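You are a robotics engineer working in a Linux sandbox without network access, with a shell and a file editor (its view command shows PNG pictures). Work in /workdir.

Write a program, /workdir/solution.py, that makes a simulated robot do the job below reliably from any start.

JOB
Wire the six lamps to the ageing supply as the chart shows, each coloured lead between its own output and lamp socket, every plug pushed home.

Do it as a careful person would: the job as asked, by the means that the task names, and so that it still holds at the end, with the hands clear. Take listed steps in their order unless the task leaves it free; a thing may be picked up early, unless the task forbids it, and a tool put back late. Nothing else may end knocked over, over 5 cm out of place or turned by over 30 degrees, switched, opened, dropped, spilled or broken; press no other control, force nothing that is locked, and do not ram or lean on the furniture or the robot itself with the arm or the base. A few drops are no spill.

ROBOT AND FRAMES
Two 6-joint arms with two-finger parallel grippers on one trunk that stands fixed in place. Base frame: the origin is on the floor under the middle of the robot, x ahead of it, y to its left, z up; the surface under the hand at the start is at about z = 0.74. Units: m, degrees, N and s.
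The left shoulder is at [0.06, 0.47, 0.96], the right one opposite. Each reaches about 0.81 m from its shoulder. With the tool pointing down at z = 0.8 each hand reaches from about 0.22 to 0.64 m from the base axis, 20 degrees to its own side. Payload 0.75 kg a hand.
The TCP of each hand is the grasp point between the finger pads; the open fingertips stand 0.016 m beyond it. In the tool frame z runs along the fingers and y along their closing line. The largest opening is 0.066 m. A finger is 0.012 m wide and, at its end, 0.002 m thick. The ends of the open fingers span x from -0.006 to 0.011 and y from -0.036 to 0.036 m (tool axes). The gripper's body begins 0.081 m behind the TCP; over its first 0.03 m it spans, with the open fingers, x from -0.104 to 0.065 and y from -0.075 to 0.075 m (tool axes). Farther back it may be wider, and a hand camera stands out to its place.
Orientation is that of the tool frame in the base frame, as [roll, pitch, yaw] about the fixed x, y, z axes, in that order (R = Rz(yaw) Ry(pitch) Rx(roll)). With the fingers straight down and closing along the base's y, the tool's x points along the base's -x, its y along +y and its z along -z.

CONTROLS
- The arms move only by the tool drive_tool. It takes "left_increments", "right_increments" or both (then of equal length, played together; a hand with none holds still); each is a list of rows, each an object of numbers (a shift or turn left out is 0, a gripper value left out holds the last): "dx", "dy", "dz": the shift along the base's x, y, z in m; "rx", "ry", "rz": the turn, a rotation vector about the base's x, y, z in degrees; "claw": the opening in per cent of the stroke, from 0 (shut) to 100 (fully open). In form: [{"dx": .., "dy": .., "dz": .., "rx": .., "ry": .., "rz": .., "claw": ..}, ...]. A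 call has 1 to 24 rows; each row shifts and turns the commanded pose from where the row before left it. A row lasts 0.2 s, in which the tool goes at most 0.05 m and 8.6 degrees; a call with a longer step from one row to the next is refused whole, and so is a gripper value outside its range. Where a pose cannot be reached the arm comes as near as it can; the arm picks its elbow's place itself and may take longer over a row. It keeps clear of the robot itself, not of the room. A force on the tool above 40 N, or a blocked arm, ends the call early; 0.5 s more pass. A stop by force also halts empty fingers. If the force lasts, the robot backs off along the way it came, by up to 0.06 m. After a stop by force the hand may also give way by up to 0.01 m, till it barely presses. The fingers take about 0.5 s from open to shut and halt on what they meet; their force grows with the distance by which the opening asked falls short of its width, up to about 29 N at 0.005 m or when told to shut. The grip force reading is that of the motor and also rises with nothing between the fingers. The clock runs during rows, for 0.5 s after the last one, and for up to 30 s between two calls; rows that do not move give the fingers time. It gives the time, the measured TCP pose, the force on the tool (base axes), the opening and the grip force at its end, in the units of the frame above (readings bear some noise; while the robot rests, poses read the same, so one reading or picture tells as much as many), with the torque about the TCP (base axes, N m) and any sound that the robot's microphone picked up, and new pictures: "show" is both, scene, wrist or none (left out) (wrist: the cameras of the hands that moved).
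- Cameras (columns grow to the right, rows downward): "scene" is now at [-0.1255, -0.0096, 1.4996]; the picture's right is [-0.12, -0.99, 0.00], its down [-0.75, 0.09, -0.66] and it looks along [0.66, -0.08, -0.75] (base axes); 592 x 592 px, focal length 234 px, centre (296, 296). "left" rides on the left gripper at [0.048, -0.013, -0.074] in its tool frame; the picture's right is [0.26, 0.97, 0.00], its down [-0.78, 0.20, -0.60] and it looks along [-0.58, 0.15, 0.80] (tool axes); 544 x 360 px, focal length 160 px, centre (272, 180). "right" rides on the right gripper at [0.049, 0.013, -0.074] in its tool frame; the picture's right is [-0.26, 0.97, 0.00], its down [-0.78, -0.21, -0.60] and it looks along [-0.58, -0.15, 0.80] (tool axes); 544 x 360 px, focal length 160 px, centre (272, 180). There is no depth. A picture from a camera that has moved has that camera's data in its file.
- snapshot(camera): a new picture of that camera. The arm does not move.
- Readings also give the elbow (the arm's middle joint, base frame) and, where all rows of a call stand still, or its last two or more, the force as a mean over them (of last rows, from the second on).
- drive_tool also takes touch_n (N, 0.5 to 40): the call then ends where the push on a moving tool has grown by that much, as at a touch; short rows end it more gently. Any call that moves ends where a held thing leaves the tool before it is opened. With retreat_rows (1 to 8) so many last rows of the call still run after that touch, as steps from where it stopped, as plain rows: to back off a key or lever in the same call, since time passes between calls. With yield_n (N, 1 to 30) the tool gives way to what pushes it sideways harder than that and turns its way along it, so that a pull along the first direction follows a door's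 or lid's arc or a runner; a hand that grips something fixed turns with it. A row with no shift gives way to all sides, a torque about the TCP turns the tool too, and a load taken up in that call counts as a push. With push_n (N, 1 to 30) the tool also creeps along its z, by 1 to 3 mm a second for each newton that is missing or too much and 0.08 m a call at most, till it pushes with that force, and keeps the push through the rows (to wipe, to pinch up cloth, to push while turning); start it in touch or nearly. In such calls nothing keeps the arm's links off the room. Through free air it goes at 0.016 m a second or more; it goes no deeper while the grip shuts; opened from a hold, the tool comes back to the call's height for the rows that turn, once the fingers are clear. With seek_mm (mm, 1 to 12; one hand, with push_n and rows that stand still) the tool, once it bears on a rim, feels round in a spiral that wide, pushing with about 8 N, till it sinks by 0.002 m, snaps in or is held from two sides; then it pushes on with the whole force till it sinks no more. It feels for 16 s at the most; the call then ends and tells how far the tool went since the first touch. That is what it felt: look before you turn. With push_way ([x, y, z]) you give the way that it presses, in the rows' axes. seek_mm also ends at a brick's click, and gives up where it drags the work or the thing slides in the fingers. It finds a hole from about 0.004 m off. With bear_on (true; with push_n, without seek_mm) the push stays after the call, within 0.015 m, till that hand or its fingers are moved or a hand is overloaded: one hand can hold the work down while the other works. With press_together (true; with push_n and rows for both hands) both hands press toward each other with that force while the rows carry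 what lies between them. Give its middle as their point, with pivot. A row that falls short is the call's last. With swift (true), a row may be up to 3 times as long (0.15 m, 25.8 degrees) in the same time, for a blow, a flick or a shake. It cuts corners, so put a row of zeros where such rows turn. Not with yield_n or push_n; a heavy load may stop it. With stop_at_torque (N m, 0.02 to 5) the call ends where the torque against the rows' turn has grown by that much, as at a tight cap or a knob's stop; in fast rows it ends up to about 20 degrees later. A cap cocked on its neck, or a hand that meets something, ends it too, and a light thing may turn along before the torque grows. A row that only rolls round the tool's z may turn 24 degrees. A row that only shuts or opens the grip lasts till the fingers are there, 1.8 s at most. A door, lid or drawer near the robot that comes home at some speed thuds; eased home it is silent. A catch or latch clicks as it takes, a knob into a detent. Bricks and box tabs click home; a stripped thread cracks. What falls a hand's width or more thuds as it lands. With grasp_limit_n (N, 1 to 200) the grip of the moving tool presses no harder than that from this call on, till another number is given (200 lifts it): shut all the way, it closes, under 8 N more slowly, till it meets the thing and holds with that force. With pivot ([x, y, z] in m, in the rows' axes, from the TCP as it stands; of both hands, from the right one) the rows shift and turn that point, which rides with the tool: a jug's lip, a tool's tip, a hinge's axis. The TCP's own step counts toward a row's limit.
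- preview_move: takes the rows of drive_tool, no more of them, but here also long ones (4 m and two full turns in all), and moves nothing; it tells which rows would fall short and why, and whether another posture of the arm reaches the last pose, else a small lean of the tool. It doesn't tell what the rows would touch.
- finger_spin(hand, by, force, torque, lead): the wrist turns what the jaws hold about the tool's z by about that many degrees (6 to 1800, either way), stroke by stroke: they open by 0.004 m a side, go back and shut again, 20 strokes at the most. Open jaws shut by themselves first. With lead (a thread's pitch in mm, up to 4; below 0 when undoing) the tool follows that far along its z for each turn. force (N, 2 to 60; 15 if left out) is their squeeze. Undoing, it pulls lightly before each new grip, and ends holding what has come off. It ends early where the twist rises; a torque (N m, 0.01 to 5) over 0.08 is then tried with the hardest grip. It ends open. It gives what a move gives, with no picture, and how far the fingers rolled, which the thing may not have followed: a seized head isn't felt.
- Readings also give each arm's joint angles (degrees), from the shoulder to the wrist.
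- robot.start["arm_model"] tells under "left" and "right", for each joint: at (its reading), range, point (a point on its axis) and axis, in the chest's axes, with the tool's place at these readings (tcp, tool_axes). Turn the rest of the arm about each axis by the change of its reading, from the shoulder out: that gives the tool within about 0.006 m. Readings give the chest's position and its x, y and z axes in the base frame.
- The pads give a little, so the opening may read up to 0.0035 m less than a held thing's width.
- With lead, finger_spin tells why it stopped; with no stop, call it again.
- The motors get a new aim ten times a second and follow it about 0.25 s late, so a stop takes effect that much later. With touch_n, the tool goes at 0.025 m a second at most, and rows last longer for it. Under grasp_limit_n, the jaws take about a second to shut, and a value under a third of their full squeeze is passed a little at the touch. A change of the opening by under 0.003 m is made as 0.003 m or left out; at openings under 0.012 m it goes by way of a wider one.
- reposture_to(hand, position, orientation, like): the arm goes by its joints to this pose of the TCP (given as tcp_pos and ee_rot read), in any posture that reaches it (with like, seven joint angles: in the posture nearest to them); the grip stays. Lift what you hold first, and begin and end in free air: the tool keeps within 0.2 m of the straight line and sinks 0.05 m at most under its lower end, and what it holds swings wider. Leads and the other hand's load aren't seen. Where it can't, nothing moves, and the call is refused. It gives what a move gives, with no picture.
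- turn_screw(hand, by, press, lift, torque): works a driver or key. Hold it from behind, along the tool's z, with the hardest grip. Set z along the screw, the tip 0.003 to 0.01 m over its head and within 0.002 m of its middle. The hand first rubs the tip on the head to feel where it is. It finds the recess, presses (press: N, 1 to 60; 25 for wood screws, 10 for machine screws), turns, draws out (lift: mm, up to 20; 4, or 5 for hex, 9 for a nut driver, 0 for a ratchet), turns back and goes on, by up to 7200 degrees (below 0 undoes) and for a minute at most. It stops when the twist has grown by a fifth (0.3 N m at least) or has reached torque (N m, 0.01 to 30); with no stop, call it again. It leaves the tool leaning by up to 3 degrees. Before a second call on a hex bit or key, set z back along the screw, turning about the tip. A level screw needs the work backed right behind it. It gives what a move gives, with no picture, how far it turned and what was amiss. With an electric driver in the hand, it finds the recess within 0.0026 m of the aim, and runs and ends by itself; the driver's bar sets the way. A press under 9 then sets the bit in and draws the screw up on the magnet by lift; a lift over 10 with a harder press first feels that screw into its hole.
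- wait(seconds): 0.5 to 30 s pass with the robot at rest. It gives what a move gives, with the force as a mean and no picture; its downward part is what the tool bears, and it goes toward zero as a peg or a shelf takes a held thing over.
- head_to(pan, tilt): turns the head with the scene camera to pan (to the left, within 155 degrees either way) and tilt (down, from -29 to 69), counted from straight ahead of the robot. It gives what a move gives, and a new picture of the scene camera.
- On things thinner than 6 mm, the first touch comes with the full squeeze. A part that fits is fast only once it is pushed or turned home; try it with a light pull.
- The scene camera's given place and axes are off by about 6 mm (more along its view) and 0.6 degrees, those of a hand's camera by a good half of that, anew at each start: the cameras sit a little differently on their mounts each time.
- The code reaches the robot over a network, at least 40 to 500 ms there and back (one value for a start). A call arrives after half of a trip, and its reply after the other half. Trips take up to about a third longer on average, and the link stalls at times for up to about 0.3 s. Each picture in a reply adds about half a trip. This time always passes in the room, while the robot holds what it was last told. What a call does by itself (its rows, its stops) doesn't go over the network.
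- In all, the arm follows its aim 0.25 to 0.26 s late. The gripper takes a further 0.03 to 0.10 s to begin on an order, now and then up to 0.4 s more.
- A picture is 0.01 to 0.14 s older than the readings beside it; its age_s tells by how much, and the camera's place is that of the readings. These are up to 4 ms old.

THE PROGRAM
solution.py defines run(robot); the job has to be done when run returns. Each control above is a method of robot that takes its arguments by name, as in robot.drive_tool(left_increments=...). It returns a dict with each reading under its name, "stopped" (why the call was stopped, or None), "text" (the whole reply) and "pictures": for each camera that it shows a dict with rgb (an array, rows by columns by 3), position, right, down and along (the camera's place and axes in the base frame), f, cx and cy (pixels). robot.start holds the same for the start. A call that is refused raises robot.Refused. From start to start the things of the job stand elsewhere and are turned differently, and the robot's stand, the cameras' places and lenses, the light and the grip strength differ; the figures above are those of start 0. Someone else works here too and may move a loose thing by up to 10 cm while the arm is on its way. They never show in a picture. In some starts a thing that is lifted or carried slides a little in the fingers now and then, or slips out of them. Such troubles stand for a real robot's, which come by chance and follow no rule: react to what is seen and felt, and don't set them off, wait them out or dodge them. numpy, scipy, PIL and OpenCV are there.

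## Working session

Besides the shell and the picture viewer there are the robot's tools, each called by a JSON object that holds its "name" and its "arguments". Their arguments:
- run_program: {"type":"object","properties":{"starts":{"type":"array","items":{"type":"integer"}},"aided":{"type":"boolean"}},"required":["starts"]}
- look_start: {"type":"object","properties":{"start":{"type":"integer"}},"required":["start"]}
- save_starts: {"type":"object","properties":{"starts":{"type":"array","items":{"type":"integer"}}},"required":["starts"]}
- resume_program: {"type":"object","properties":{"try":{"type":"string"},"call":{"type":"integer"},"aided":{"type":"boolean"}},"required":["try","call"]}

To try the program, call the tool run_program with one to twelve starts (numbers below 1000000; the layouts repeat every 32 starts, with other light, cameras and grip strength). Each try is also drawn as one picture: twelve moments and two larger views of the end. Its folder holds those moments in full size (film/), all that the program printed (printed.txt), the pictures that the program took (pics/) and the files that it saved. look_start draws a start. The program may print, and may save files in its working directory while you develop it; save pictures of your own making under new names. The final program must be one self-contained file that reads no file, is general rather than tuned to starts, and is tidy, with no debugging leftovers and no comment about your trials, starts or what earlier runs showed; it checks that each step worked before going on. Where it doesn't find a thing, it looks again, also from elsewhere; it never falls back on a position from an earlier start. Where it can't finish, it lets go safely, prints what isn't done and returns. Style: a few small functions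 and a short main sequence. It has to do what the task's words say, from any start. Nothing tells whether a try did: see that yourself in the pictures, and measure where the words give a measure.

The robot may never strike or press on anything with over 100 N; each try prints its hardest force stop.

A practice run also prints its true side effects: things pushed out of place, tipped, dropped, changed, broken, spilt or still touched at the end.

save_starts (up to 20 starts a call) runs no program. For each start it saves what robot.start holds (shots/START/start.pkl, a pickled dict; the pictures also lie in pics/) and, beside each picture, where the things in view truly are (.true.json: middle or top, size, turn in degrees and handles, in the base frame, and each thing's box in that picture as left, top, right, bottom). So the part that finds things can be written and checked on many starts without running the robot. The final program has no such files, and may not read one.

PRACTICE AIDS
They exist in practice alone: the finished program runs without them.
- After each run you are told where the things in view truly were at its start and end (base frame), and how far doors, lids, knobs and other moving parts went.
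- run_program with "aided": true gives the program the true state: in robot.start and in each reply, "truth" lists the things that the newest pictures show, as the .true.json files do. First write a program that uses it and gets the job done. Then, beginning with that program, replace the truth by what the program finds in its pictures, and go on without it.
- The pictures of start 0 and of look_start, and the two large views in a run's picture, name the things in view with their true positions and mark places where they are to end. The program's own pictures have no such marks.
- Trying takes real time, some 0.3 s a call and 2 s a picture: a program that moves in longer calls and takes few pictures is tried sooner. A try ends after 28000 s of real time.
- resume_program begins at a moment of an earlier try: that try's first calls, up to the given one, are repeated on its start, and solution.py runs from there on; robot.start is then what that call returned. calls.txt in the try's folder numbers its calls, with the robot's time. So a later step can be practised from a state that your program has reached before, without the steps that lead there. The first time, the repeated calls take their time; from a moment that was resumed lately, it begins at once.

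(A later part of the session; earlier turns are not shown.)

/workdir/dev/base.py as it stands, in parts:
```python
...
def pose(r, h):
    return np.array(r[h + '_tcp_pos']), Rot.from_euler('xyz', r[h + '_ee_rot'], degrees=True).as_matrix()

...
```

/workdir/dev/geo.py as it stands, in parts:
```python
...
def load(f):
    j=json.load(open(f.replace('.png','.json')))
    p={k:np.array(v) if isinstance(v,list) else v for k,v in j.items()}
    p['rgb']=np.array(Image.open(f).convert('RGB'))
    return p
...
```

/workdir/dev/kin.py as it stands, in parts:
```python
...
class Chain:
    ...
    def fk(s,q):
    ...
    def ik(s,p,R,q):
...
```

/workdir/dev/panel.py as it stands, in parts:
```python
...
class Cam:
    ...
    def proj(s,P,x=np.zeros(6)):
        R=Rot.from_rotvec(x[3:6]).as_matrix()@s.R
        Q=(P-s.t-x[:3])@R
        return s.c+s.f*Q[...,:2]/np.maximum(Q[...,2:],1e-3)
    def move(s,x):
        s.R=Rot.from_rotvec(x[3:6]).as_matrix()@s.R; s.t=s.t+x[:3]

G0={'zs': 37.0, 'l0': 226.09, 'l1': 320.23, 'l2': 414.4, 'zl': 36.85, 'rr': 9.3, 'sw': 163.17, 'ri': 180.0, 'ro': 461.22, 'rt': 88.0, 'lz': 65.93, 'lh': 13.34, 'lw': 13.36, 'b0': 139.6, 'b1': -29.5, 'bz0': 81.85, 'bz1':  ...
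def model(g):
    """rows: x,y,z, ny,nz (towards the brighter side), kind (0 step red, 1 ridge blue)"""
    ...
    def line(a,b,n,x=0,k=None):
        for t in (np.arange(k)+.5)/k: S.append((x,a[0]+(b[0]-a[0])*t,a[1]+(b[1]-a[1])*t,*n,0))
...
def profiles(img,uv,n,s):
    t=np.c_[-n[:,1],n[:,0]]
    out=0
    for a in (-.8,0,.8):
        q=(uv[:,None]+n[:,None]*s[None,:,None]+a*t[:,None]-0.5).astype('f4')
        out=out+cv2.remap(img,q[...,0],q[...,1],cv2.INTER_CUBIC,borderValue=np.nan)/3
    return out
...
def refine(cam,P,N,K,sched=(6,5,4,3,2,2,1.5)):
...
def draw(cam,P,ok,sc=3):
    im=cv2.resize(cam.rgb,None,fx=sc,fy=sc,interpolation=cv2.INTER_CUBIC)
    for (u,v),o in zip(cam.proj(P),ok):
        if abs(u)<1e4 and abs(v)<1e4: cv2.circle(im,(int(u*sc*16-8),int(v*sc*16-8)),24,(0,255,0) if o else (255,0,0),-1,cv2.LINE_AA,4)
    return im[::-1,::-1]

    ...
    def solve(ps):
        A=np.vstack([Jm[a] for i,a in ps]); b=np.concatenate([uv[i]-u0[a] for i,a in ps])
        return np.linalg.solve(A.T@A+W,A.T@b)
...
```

```bash
cd /workdir; cat > dev/an3.py <<'EOF'
import sys; sys.path.insert(0,'dev')
from panel import *; from kin import *; from base import *
from PIL import Image
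np.set_printoptions(precision=2,suppress=True,linewidth=170)
L=pickle.load(open('runs/005_start0/log.pkl','rb'))
ch=Chain(L[0][1],'left')
O=np.array([.543,-.039,.74]); P,N,K=model(G0)
for tag,r in L[1:]:
    if not r['pictures']: continue
    p=r['pictures']['left']; c0=Cam(p); c=Cam(p); c.move(np.r_[.0065,.0088,-.0042,np.radians([.58,-1,1.39])]); q,n,ok,res=refine(c,P+O,N,K,(3,3,2,2,1.5))
    tp,tR=pose(r,'left'); dR=c.R@c0.R.T; tp1=c.t+dR@(tp-c0.t)
    qr=np.radians(np.array(r['left_joint angles'])[J]); qm,_=ch.ik(tp,tR,qr); qt,_=ch.ik(tp1,dR@tR,qr)
    print(tag,ok.sum(),(tp1-tp)*1000,Rot.from_matrix(dR).as_rotvec(degrees=True),np.degrees(qm))
Image.fromarray(draw(c,P+O,ok,2)).save('/tmp/a.png')
EOF
python3 dev/an3.py
```

```text
j0 134 [ 7.17 10.47 -3.01] [ 0.57 -0.97  1.46] [ 50.91  40.28  83.4  -27.93  43.14  68.4 ]
j0 148 [ 7.79 11.   -3.3 ] [ 0.53 -1.    1.39] [ 52.16  40.34  83.18 -27.95  43.17  68.24]
j0 146 [ 7.33 10.54 -3.07] [ 0.55 -0.93  1.38] [ 51.4   40.37  83.16 -28.1   43.15  68.38]
j0 134 [ 7.44 10.53 -2.99] [ 0.55 -0.88  1.38] [ 50.29  40.44  83.05 -27.76  42.89  68.02]
j0 139 [ 7.73 10.57 -3.03] [ 0.56 -0.91  1.45] [ 50.2   40.49  83.04 -28.02  43.    68.42]
j1 128 [ 7.44 10.59 -3.18] [ 0.52 -1.16  1.28] [ 50.22  41.11  83.11 -27.76  43.25  68.1 ]
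j1 128 [ 7.49 10.46 -3.09] [ 0.57 -1.14  1.32] [ 50.22  42.    83.17 -28.    42.81  68.39]
j1 126 [ 7.27 10.82 -3.59] [ 0.56 -1.22  1.25] [ 50.24  42.    83.24 -27.93  43.1   68.38]
j1 126 [ 7.37 10.77 -3.23] [ 0.57 -1.15  1.28] [ 50.21  41.88  83.28 -27.97  43.04  68.36]
j1 133 [ 7.55 10.35 -3.05] [ 0.57 -0.82  1.43] [ 50.24  40.74  83.3  -28.05  42.73  68.19]
j2 133 [ 7.29 10.53 -3.59] [ 0.57 -1.16  1.34] [ 50.22  40.73  84.01 -27.82  42.71  68.04]
j2 125 [ 7.47 10.95 -3.22] [ 0.56 -1.14  1.35] [ 50.21  40.74  84.78 -27.92  43.13  68.25]
j2 139 [ 7.56 10.7  -3.06] [ 0.64 -0.95  1.44] [ 50.18  40.68  83.99 -27.78  43.03  67.86]
j2 129 [ 7.54 10.54 -3.16] [ 0.55 -0.95  1.35] [ 50.18  40.73  83.25 -27.84  43.27  68.05]
j2 127 [ 7.24 10.67 -3.26] [ 0.56 -0.97  1.4 ] [ 50.23  40.76  83.11 -28.2   42.72  68.5 ]
j3 132 [ 7.3  10.76 -3.32] [ 0.54 -1.07  1.31] [ 50.19  40.82  83.18 -27.2   42.93  68.32]
j3 141 [ 7.53 10.66 -3.28] [ 0.63 -0.8   1.43] [ 50.16  40.76  83.38 -25.05  43.    68.26]
j3 137 [ 7.43 10.51 -3.44] [ 0.56 -1.07  1.34] [ 50.2   40.71  83.48 -26.68  42.78  68.38]
j3 128 [ 7.46 10.68 -3.29] [ 0.55 -1.    1.33] [ 50.2   40.78  83.36 -27.59  42.83  68.21]
j3 127 [ 7.59 10.6  -3.02] [ 0.58 -0.83  1.46] [ 50.16  40.75  83.39 -28.42  42.9   68.33]
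j4 131 [ 7.34 10.56 -3.42] [ 0.53 -1.25  1.3 ] [ 50.15  40.77  83.31 -28.01  44.2   68.36]
j4 128 [ 7.63 10.77 -3.12] [ 0.58 -1.14  1.39] [ 50.15  40.76  83.34 -28.03  45.3   68.46]
j4 133 [ 7.47 10.76 -2.94] [ 0.58 -0.95  1.4 ] [ 50.16  40.79  83.08 -27.79  44.73  68.32]
j4 134 [ 7.52 10.54 -3.13] [ 0.6  -0.89  1.48] [ 50.21  40.78  83.11 -28.03  43.21  68.63]
j4 136 [ 7.41 10.81 -3.14] [ 0.53 -1.04  1.34] [ 50.24  40.78  83.27 -28.19  42.66  68.47]
j5 133 [ 7.49 10.58 -3.23] [ 0.52 -1.02  1.34] [ 50.22  40.75  83.41 -28.12  42.61  69.34]
j5 135 [ 7.41 10.6  -3.19] [ 0.56 -0.95  1.36] [ 50.24  40.77  83.28 -28.07  43.24  71.02]
j5 129 [ 7.4  10.7  -3.23] [ 0.47 -1.05  1.46] [ 50.23  40.81  83.11 -28.05  42.89  69.58]
j5 131 [ 7.55 10.62 -2.99] [ 0.56 -0.89  1.43] [ 50.24  40.81  83.12 -28.05  42.88  68.96]
j5 125 [ 7.42 10.77 -3.2 ] [ 0.54 -1.06  1.34] [ 50.22  40.75  83.45 -28.08  42.75  67.69]
```

View /tmp/a.png

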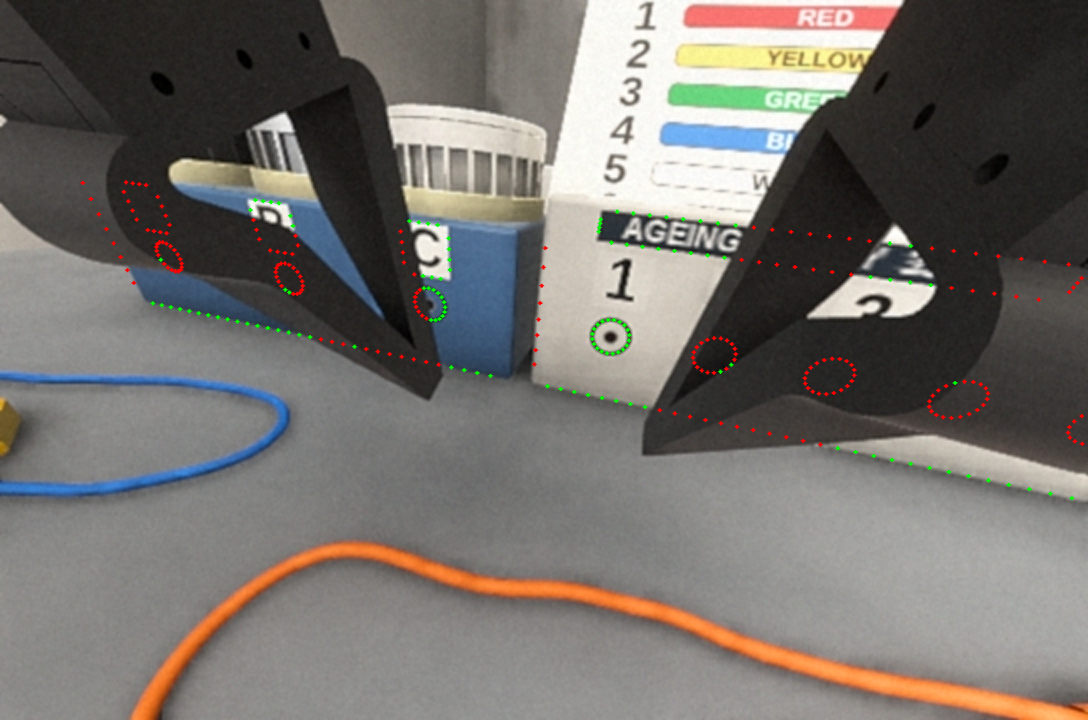

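```bash
cd /workdir; cat > dev/an4.py <<'EOF'
import sys; sys.path.insert(0,'dev')
from panel import *; from kin import *; from base import *
from scipy.optimize import least_squares
np.set_printoptions(precision=2,suppress=True,linewidth=170)
g,cams,pics=pickle.load(open('/tmp/cal1.pkl','rb'))
L=pickle.load(open('runs/004_start0/log.pkl','rb'))
CH={h:Chain(L[0][1],h) for h in ('left','right')}
O=np.array([.543,-.039,.74]); P,N,K=model(G0)
data=[(h,c,p,r) for c,(h,p,r) in zip(cams,pics)]
more=[]
for tag,r in L:
    for h in ('left','right'):
        if h in r['pictures']: more.append((h,r['pictures'][h],r))
def prep(h,p,r):
    tp,tR=pose(r,h); c0=Cam(p)
    q,_=CH[h].ik(tp,tR,np.radians(np.array(r[h+'_joint angles'])[J]))
    return q,tR.T@(c0.t-tp),tR.T@c0.R
def pred(z,h,q,ct,cR,grav):
    a=z[4:19] if h=='left' else z[19:34]
    p,R,Jm=CH[h].fk(q)
    tq=-Jm[2]  # lever of the tool's weight
    dq=a[:6].copy()
    if grav: dq[[1,2,4]]+=a[12:15]*tq[[1,2,4]]
    p,R,_=CH[h].fk(q+dq)
    t=p+R@(ct+a[6:9]); Rc=R@Rot.from_rotvec(a[9:12]).as_matrix()@cR
    Ry=Rot.from_rotvec([0,0,z[3]]).as_matrix()
    return Ry@(t-O-z[:3])+O,Ry@Rc
sig=np.r_[.02,.02,.002,.02,[*[.03]*6,*[.003]*3,*[.005]*3,*[.05]*3]*2]
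def fit(data,grav):
    D=[(h,c,*prep(h,p,r)) for h,c,p,r in data]
    def f(z):
        o=[]
        for h,c,q,ct,cR in D:
            t,R=pred(z,h,q,ct,cR,grav); o.append(np.r_[(t-c.t)*1000/.3,Rot.from_matrix(R@c.R.T).as_rotvec(degrees=True)/.1])
        return np.r_[np.concatenate(o),z/sig]
    s=least_squares(f,np.zeros(34),x_scale=sig,loss='soft_l1'); return s.x,f(s.x)[:-34].reshape(-1,6)*[.3,.3,.3,.1,.1,.1]
z,res=fit(data,1)
for h,p,r in more:
    t,R=pred(z,h,*prep(h,p,r),1); c=Cam(p,R,t); q,n,ok,_=refine(c,P+O,N,K,(4,3,3,2,2,1.5))
    print(h,ok.sum(),(c.t-t)*1000,Rot.from_matrix(c.R@R.T).as_rotvec(degrees=True),r[h+'_tcp_pos'],r[h+'_ee_rot'])
    if ok.sum()>110: data.append((h,c,p,r))
for grav in (0,1):
    z,res=fit(data,grav)
    print('panel',z[:3]*1000,np.degrees(z[3]))
    for a in (z[4:19],z[19:]): print(np.degrees(a[:6]),a[6:9]*1000,np.degrees(a[9:12]),np.degrees(a[12:]))
    print(np.median(np.abs(res),0),np.abs(res).max(0))
EOF
python3 dev/an4.py
```

```text
left 233 [-1.71  0.18 -0.82] [-0.25 -0.17  0.07] [0.3481, 0.0495, 0.9944] [179.2, -0.5, 179.7]
right 241 [ 2.12 -0.22 -0.95] [ 0.14  0.12 -0.1 ] [0.3919, -0.325, 1.0232] [-179.8, -0.8, -179.9]
left 119 [ 3.09  8.69 14.91] [-1.8   3.03 -0.49] [0.3967, 0.0021, 0.9188] [179.8, -0.3, 179.6]
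left 167 [ 0.3   0.16 -0.01] [-0.28  0.01  0.03] [0.3969, 0.0042, 0.8375] [179.1, 18.7, 179.5]
left 172 [0.59 0.11 0.36] [-0.16 -0.06  0.  ] [0.4485, 0.0055, 0.7994] [179.7, 24.4, 179.8]
left 165 [-0.75 -0.41  0.08] [-0.15 -0.21 -0.17] [0.4792, 0.0061, 0.7856] [179.9, 24.9, 179.8]
left 152 [ 0.98 -0.21  0.31] [-0.19 -0.23  0.02] [0.4783, 0.0031, 0.7824] [180.0, 24.7, 179.7]
left 172 [ 0.8  -0.03  0.12] [-0.2  -0.35  0.01] [0.4783, 0.0032, 0.7823] [180.0, 24.7, 179.7]
left 181 [ 0.91 -0.07  0.23] [-0.2  -0.28  0.  ] [0.4782, 0.0032, 0.7822] [180.0, 24.7, 179.7]
left 156 [ 0.74 -0.05  0.1 ] [-0.18 -0.33  0.04] [0.4766, 0.1053, 0.7746] [179.3, 24.1, 179.7]
left 82 [ 0.59 -0.46  0.43] [-0.11 -0.14  0.13] [0.4771, 0.2015, 0.778] [179.8, 24.1, -179.8]
left 57 [ 1.59  1.85 -1.83] [-0.61 -0.63 -0.52] [0.4763, 0.3003, 0.7806] [-179.8, 24.1, -179.7]
left 222 [-0.04  0.05 -0.61] [-0.14 -0.05  0.04] [0.399, 0.2997, 0.9015] [-179.5, 24.9, -180.0]
left 160 [ 0.11 -3.95  1.49] [ 0.57 -0.02  0.35] [0.3563, 0.2994, 0.9553] [-178.4, 25.1, 90.6]
right 115 [ 1.61 -0.36 -0.97] [ 0.18  0.12 -0.17] [0.3975, -0.2026, 0.9195] [-180.0, 0.0, -179.7]
right 107 [0.87 0.29 0.09] [ 0.06  0.11 -0.32] [0.478, -0.2007, 0.7891] [179.6, 25.4, 179.7]
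right 145 [ 0.75 -0.37 -0.44] [ 0.11 -0.2   0.01] [0.4745, -0.1068, 0.7827] [-179.5, 25.3, -179.0]
right 395 [ 1.19 -0.15 -0.26] [ 0.16  0.15 -0.04] [0.4021, -0.0997, 0.9108] [-179.1, 25.1, -179.0]
panel [-4.82 -8.27  1.5 ] -0.10315190892235615
[ 0.25  0.31  0.09 -1.78  0.89  2.73] [-2.12 -1.33  0.59] [ 0.27 -0.16 -0.03] [-0.  0. -0.]
[ 1.04  0.29 -0.2  -3.08  0.2   1.88] [ 0.91  7.01 -2.07] [ 0.31 -0.34  0.01] [0. 0. 0.]
[0.23 0.17 0.15 0.04 0.1  0.03] [ 2.47  8.52 15.31  1.56  3.12  0.51]
panel [-4.96 -8.53  1.62] -0.010854055856246703
[ 0.35  0.28 -0.47 -1.84  0.92  2.76] [-2.6  -0.78  0.98] [ 0.28 -0.13 -0.03] [ 0.01  1.67 -0.53]
[ 0.94  0.25  0.44 -3.12  0.2   1.91] [ 1.48  7.84 -2.53] [ 0.28 -0.31  0.02] [-0.   -1.8  -0.86]
[0.19 0.18 0.15 0.03 0.06 0.03] [ 2.37  8.46 15.33  1.54  3.15  0.55]
```

```bash
cd /workdir; cat > dev/zoom.py <<'EOF'
from PIL import Image, ImageDraw
import numpy as np
def zoom(f,box,sc,gamma=1,grid=20):
    im=Image.open(f).convert('RGB') if isinstance(f,str) else Image.fromarray(f)
    im=im.crop(box).resize((int((box[2]-box[0])*sc),int((box[3]-box[1])*sc)),Image.BICUBIC)
    if gamma!=1: im=Image.fromarray((255*(np.array(im)/255)**gamma).astype('u1'))
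    d=ImageDraw.Draw(im)
    if grid:
      for x in range((box[0]//grid+1)*grid,box[2],grid):
        d.text(((x-box[0])*sc+2,0),str(x),fill=(255,0,0))
        for y in range((box[1]//grid+1)*grid,box[3],grid):
            X,Y=(x-box[0])*sc,(y-box[1])*sc; d.line((X-2,Y,X+2,Y),fill=(255,0,0)); d.line((X,Y-2,X,Y+2),fill=(255,0,0))
      for y in range((box[1]//grid+1)*grid,box[3],grid): d.text((0,(y-box[1])*sc-5),str(y),fill=(255,0,0))
    return im
def stack(ims,cols,out='/tmp/a.png'):
    w=max(i.width for i in ims);h=max(i.height for i in ims)
    W=Image.new('RGB',(w*cols,h*((len(ims)+cols-1)//cols)))
    for k,i in enumerate(ims): W.paste(i,(w*(k%cols),h*(k//cols)))
    W.save(out)
EOF
python3 -c "
import sys; sys.path.insert(0,'dev')
from zoom import *
d='runs/004_start0/pics/'
stack([zoom(d+n+'.png',(0,120,544,360),3,0.5) for n in ('007_left','035_left')],1)
"
```

```text
(no output)
```

View /tmp/a.png

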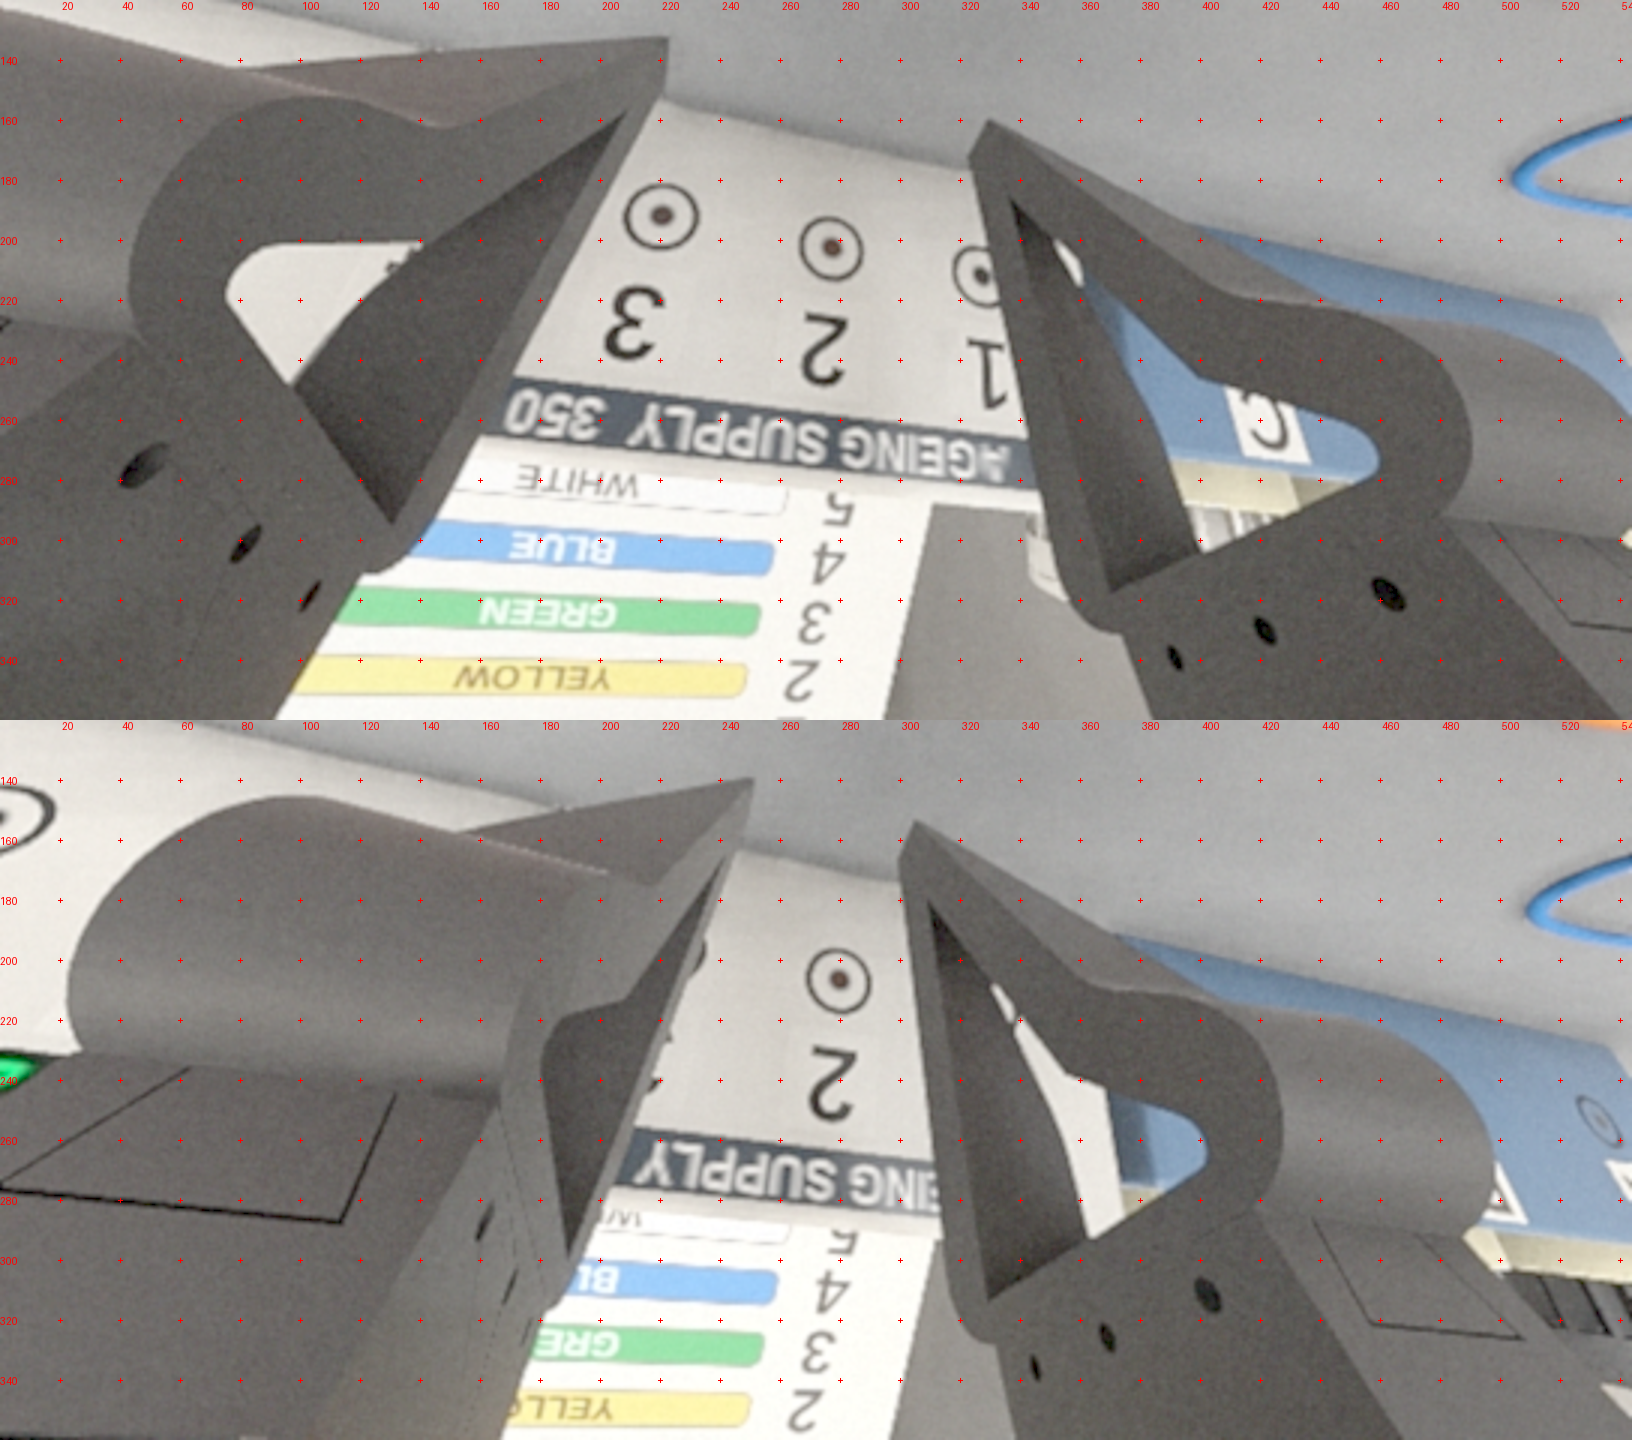

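```bash
cd /workdir; cat > dev/an5.py <<'EOF'
import sys; sys.path.insert(0,'dev')
from panel import *; from base import *
np.set_printoptions(precision=1,suppress=True,linewidth=170)
L=pickle.load(open('runs/004_start0/log.pkl','rb'))
r=[r for t,r in L if t=='d'][0]; c=Cam(r['pictures']['left']); tp,tR=pose(r,'left')
ct=tR.T@(c.t-tp); cR=tR.T@c.R; print(ct*1000,Rot.from_matrix(cR).as_rotvec(degrees=True)); 
for h in ('left','right'):
  A=[];B=[]
  for s in range(32):
    st=pickle.load(open(f'shots/{s}/start.pkl','rb')); c=Cam(st['pictures'][h]); tp,tR=pose(st,h); A.append(tR.T@(c.t-tp)); B.append(Rot.from_matrix(tR.T@c.R).as_rotvec(degrees=True))
  print(h,np.round(np.mean(A,0)*1000,2).tolist(),np.std(A,0)*1000,np.round(np.mean(B,0),3).tolist(),np.std(B,0))
ct=ct+[-.0022,-.0012,.0006]; cR=Rot.from_rotvec([.27,-.15,-.03],degrees=True).as_matrix()@cR
ray=lambda u,v:cR@np.array([(u-272)/160.1,(v-180)/160.1,1])
def bp(u,v,y):
    d=ray(u,v); return (ct+d*(y-ct[1])/d[1])*1000
print('+y finger')
for uv in [(329.5,159.5),(323,171),(351,315),(360,329),(374,331),(384,360),(407,216),(440,221),(475,238),(487,266),(479,292),(530,360),(337,187),(370,316),(457,274),(396,245)]: print(uv,bp(*uv,.033))
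print('-y finger')
for uv in [(222.5,132.3),(222,147.5),(143,297),(122,311),(92,360),(148,162),(105,152),(60,175),(43,212),(47,232),(0,265),(208,157),(131,294),(75,217)]: print(uv,bp(*uv,-.033))
def tri(a,b,s):
    d1,d2=ray(*a),ray(*b); o1=ct-[0,s*.033,0];o2=ct-[0,s*.0165,0]
    t=np.linalg.lstsq(np.c_[d1,-d2],o2-o1,rcond=None)[0]; return (o1+d1*t[0])*1000,(o2+d2*t[1])*1000
print(tri((329.5,159.5),(305.5,153.3),1),tri((222.5,132.3),(251,139),-1),tri((459,318),(402.5,311.5),1))
print('half-open, +y');
for uv in [(305.5,153.3),(299.5,166),(315,312),(332,327),(338,360)]: print(uv,bp(*uv,.0165))
for n,uv in [('bulge top',(440,218)),('bulge side',(498,268)),('bulge foot',(488,292)),('base',(544,350))]:
    print(n,[bp(*uv,.0165+y) for y in (.015,.02,.025)])
for n,uv in [('bulge top',(100,145)),('bulge side',(22,212)),('bulge foot',(27,230)),('base',(0,232)),('slant',(152,157))]:
    print(n,[bp(*uv,-.0165-y) for y in (.015,.02,.025)])
EOF
python3 dev/an5.py
```

```text
[ 48.3 -12.8 -73.5] [-31.1 -23.9  72.5]
left [48.57, -12.94, -73.46] [0.4 0.3 0.2] [-31.15, -23.979, 72.436] [0.1 0.  0.1]
right [48.52, 12.71, -74.08] [0.7 0.6 0.2] [-25.654, -33.373, 100.801] [0.1 0.1 0.1]
+y finger
(329.5, 159.5) [ 7.4 33.  15.4]
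(323, 171) [-1.7 33.  15.7]
(351, 315) [-18.7  33.  -55.2]
(360, 329) [-16.2  33.  -59.4]
(374, 331) [ -9.9  33.  -61. ]
(384, 360) [-10.3  33.  -66.9]
(407, 216) [ 21.2  33.  -41.6]
(440, 221) [ 26.5  33.  -47.6]
(475, 238) [ 28.8  33.  -53.7]
(487, 266) [ 26.5  33.  -58.1]
(479, 292) [ 22.1  33.  -61. ]
(530, 360) [ 21.   33.  -69.5]
(337, 187) [ 2.7 33.  -6.3]
(370, 316) [ -9.2  33.  -57.6]
(457, 274) [ 21.1  33.  -57.4]
(396, 245) [ 12.9  33.  -45.9]
-y finger
(222.5, 132.3) [  8.  -33.   14.5]
(222, 147.5) [ -2.4 -33.   16.5]
(143, 297) [ -7.5 -33.  -58.5]
(122, 311) [ -0.9 -33.  -62.9]
(92, 360) [ -0.7 -33.  -69.5]
(148, 162) [ 25.1 -33.  -46.6]
(105, 152) [ 31.1 -33.  -53.8]
(60, 175) [ 31.2 -33.  -59.3]
(43, 212) [ 28.6 -33.  -62.1]
(47, 232) [ 26.4 -33.  -62.9]
(0, 265) [ 26.6 -33.  -66.4]
(208, 157) [  5.8 -33.  -10.1]
(131, 294) [ -0.3 -33.  -60.1]
(75, 217) [ 25.6 -33.  -60.3]
(array([ 6.4,  1.2, 17.6]), array([ 6.5,  1.2, 17.6])) (array([ 7.1, -0.5, 16.8]), array([ 7.3, -0.5, 16.9])) (array([  8.5,  10.8, -61.2]), array([  8.6,  10.8, -61.1]))
half-open, +y
(305.5, 153.3) [ 8.  16.5 14.3]
(299.5, 166) [-1.9 16.5 15.2]
(315, 312) [-14.3  16.5 -56.5]
(332, 327) [ -5.8  16.5 -61.7]
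(338, 360) [ -6.4  16.5 -67.7]
bulge top [array([ 27.6,  31.5, -47.9]), array([ 25.6,  36.5, -45.1]), array([ 23.5,  41.5, -42.4])]
bulge side [array([ 28.1,  31.5, -59.4]), array([ 26.2,  36.5, -57.9]), array([ 24.2,  41.5, -56.4])]
bulge foot [array([ 24.1,  31.5, -61.7]), array([ 21.6,  36.5, -60.5]), array([ 19.2,  41.5, -59.3])]
base [array([ 24.3,  31.5, -68.9]), array([ 21.9,  36.5, -68.4]), array([ 19.5,  41.5, -68. ])]
bulge top [array([ 33.3, -31.5, -55.6]), array([ 29.7, -36.5, -50.6]), array([ 26. , -41.5, -45.7])]
bulge side [array([ 31.1, -31.5, -64. ]), array([ 26.8, -36.5, -61.4]), array([ 22.5, -41.5, -58.8])]
bulge foot [array([ 29.4, -31.5, -64.5]), array([ 24.6, -36.5, -62.1]), array([ 19.8, -41.5, -59.7])]
base [array([ 30.6, -31.5, -65.5]), array([ 26.2, -36.5, -63.4]), array([ 21.7, -41.5, -61.3])]
slant [array([ 27.1, -31.5, -47.4]), array([ 21.7, -36.5, -40.1]), array([ 16.3, -41.5, -32.8])]
```

```bash
cd /workdir; cat > dev/cal2.py <<'EOF'
import sys; sys.path.insert(0,'dev')
from panel import *; from base import *
from scipy.optimize import least_squares
from PIL import Image
np.set_printoptions(precision=2,suppress=True,linewidth=170)
MT={'left':np.array([48.57,-12.94,-73.46])/1000,'right':np.array([48.52,12.71,-74.08])/1000}
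MR={'left':Rot.from_rotvec([-31.15,-23.979,72.436],degrees=True).as_matrix(),'right':Rot.from_rotvec([-25.654,-33.373,100.801],degrees=True).as_matrix()}
# P1,P2,P3,P4,P1'
g=np.array([[6.8,.3,17],[-3,.3,17],[-7,1,-15],[14,8,-15],[6.8,1,17]],float)
def fmodel(g,w):
    P=[];T=[];Cn=[]
    for s in (1,-1):
        G=g*[1,s,1]/1000+[0,s*w/2,0]
        for a,b,k,lo,hi in ((0,1,4,.25,.75),(1,2,10,.15,1),(4,3,10,.15,1)):
            for t in np.linspace(lo,hi,k): P.append(G[a]+(G[b]-G[a])*t); T.append(G[b]-G[a]); Cn.append(np.array([.004,s*(w/2+.002),0]))
    return np.array(P),np.array(T),np.array(Cn)
def fsearch(c,P,T,Cn,reach):
    uv=c.proj(P); t=c.proj(P+T*.01)-uv; t/=np.linalg.norm(t,axis=1,keepdims=True); n=np.c_[-t[:,1],t[:,0]]
    n*=np.sign((n*(uv-c.proj(Cn))).sum(1))[:,None]
    s=np.arange(-reach-3,reach+3.01,.25)
    pr=profiles(c.rgb.astype('f4'),uv,n,s).max(-1)
    resp=(gaussian_filter1d(pr,2.5,axis=1,order=1)*4)[:,12:-12]; s=s[12:-12]
    dark=pr[:,4:-20]<85; resp=np.minimum(resp,25+resp*.01)*dark
    i=np.clip(resp.argmax(1),1,len(s)-2); r=np.arange(len(P))
    resp=(gaussian_filter1d(pr,2.5,axis=1,order=1)*4)[:,12:-12]
    a,b,cc=resp[r,i-1],resp[r,i],resp[r,i+1]
    off=s[i]+.125*np.clip((a-cc)/np.minimum(a-2*b+cc,-1e-6),-1,1)
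    return uv+n*off[:,None],n,(b>8)&(b>=a)&(b>=cc)
def tips(c,g,w):
    P,T,Cn=fmodel(g,w)
    gr=c.rgb.max(-1).astype('f4'); gr=np.minimum(cv2.GaussianBlur(gr,(0,0),1),110)
    uv=c.proj(P); t=c.proj(P+T*.01)-uv; t/=np.linalg.norm(t,axis=1,keepdims=True); n=np.c_[-t[:,1],t[:,0]]; n*=np.sign((n*(uv-c.proj(Cn))).sum(1))[:,None]
    d=np.arange(-.012,.0121,.001); X=np.stack(np.meshgrid(d,d,d[::2]),-1).reshape(-1,3)@c.R.T
    U=c.proj(P[None]-X[:,None])
    rm=lambda q:cv2.remap(gr,(q[...,0]-.5).astype('f4'),(q[...,1]-.5).astype('f4'),cv2.INTER_LINEAR)
    sc=(rm(U+1.5*n)-rm(U-1.5*n)).sum(1); c.t=c.t+X[sc.argmax()]
items=[]
for s in range(32):
    st=pickle.load(open(f'shots/{s}/start.pkl','rb'))
    for h in MT: items.append([Cam(st['pictures'][h],MR[h],MT[h].copy()),.066,len(items),h])
L=pickle.load(open('runs/004_start0/log.pkl','rb'))
for t,r in L:
    if t in ('d','claw') and r['left_grip_width']>.01: items.append([Cam(r['pictures']['left'],MR['left'],MT['left'].copy()),r['left_grip_width'],0,'left'])
for it in items: tips(it[0],g,it[1])
t0=np.array([items[i][0].t for i in range(64)]); t0[0]=items[64][0].t
for rnd in range(5):
    M=[]
    for c,w,i,h in items: c.t=t0[i]; M.append(fsearch(c,*fmodel(g,w),[4,3,2,2,1.5][rnd]))
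    def f(z):
        G=z[:15].reshape(5,3); X=z[15:].reshape(-1,3)/1000; o=[]; PP={w:fmodel(G,w)[0] for w in set(it[1] for it in items)}
        for (c,w,i,h),(q,n,ok) in zip(items,M):
            c.t=X[i]; o.append(((c.proj(PP[w][ok])-q[ok])*n[ok]).sum(1)/.25*(3 if w<.06 else 1))
        pri=np.array([X[i]-MT[items[i][3]] for i in range(64)]).ravel()/.003
        return np.r_[np.concatenate(o),pri,(G-g).ravel()/2]
    z=np.r_[g.ravel(),t0.ravel()*1000]
    r0=f(z); Jm=np.array([(f(z+e*1e-3)-r0)/1e-3 for e in np.eye(len(z))]).T; x=0*z
    for it in range(20):
        r=r0+Jm@x; w=1/(1+(r/2)**2); x=-np.linalg.solve(Jm.T@(Jm*w[:,None]),Jm.T@(w*r0))
    z+=x; g=z[:15].reshape(5,3); t0=z[15:].reshape(-1,3)/1000
    print(np.median(np.abs(f(z)))*.25)
print(g)
off=np.array([t0[i]-MT[items[i][3]] for i in range(64)])*1000
print(off[:6],off.mean(0),off.std(0),np.abs(off).max(0)); print([m[2].sum() for m in M])
ims=[]
for k in (1,2,7,64,65,66):
    c,w,i,h=items[k]; c.t=t0[i]; ims.append(draw(c,fmodel(g,w)[0],M[k][2],4)[::-1,::-1][400:900,600:1500])
Image.fromarray(np.vstack([np.hstack(ims[i:i+2]) for i in (0,2,4)])).save('/tmp/a.png')
EOF
python3 dev/cal2.py
```

```text
0.12996114584873153
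0.12946728906407814
0.13154297028604778
0.1316182257995392
0.1310121335337036
[[  6.77   0.19  17.16]
 [ -1.7    0.02  16.9 ]
 [-13.07   3.27 -14.12]
 [ 14.01  16.02 -13.65]
 [  7.83   2.14  17.5 ]]
[[-1.66 -1.6   1.65]
 [-0.69  2.11 -2.19]
 [-1.12  1.03 -0.44]
 [ 3.81 -2.62 -6.86]
 [-2.34  1.2  -1.67]
 [-0.88 -2.42 -1.51]] [-0.08  0.25  0.16] [2.85 2.15 3.59] [6.86 5.36 8.8 ]
[np.int64(48), np.int64(45), np.int64(47), np.int64(45), np.int64(48), np.int64(44), np.int64(45), np.int64(44), np.int64(48), np.int64(47), np.int64(47), np.int64(48), np.int64(48), np.int64(46), np.int64(48), np.int64(47), np.int64(32), np.int64(45), np.int64(46), np.int64(47), np.int64(48), np.int64(46), np.int64(47), np.int64(46), np.int64(48), np.int64(47), np.int64(45), np.int64(46), np.int64(48), np.int64(42), np.int64(48), np.int64(45), np.int64(48), np.int64(42), np.int64(48), np.int64(47), np.int64(48), np.int64(47), np.int64(48), np.int64(43), np.int64(48), np.int64(47), np.int64(48), np.int64(44), np.int64(48), np.int64(48), np.int64(48), np.int64(47), np.int64(46), np.int64(44), np.int64(47), np.int64(45), np.int64(46), np.int64(44), np.int64(47), np.int64(46), np.int64(48), np.int64(46), np.int64(47), np.int64(44), np.int64(46), np.int64(47), np.int64(47), np.int64(48), np.int64(48), np.int64(45), np.int64(42)]
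```

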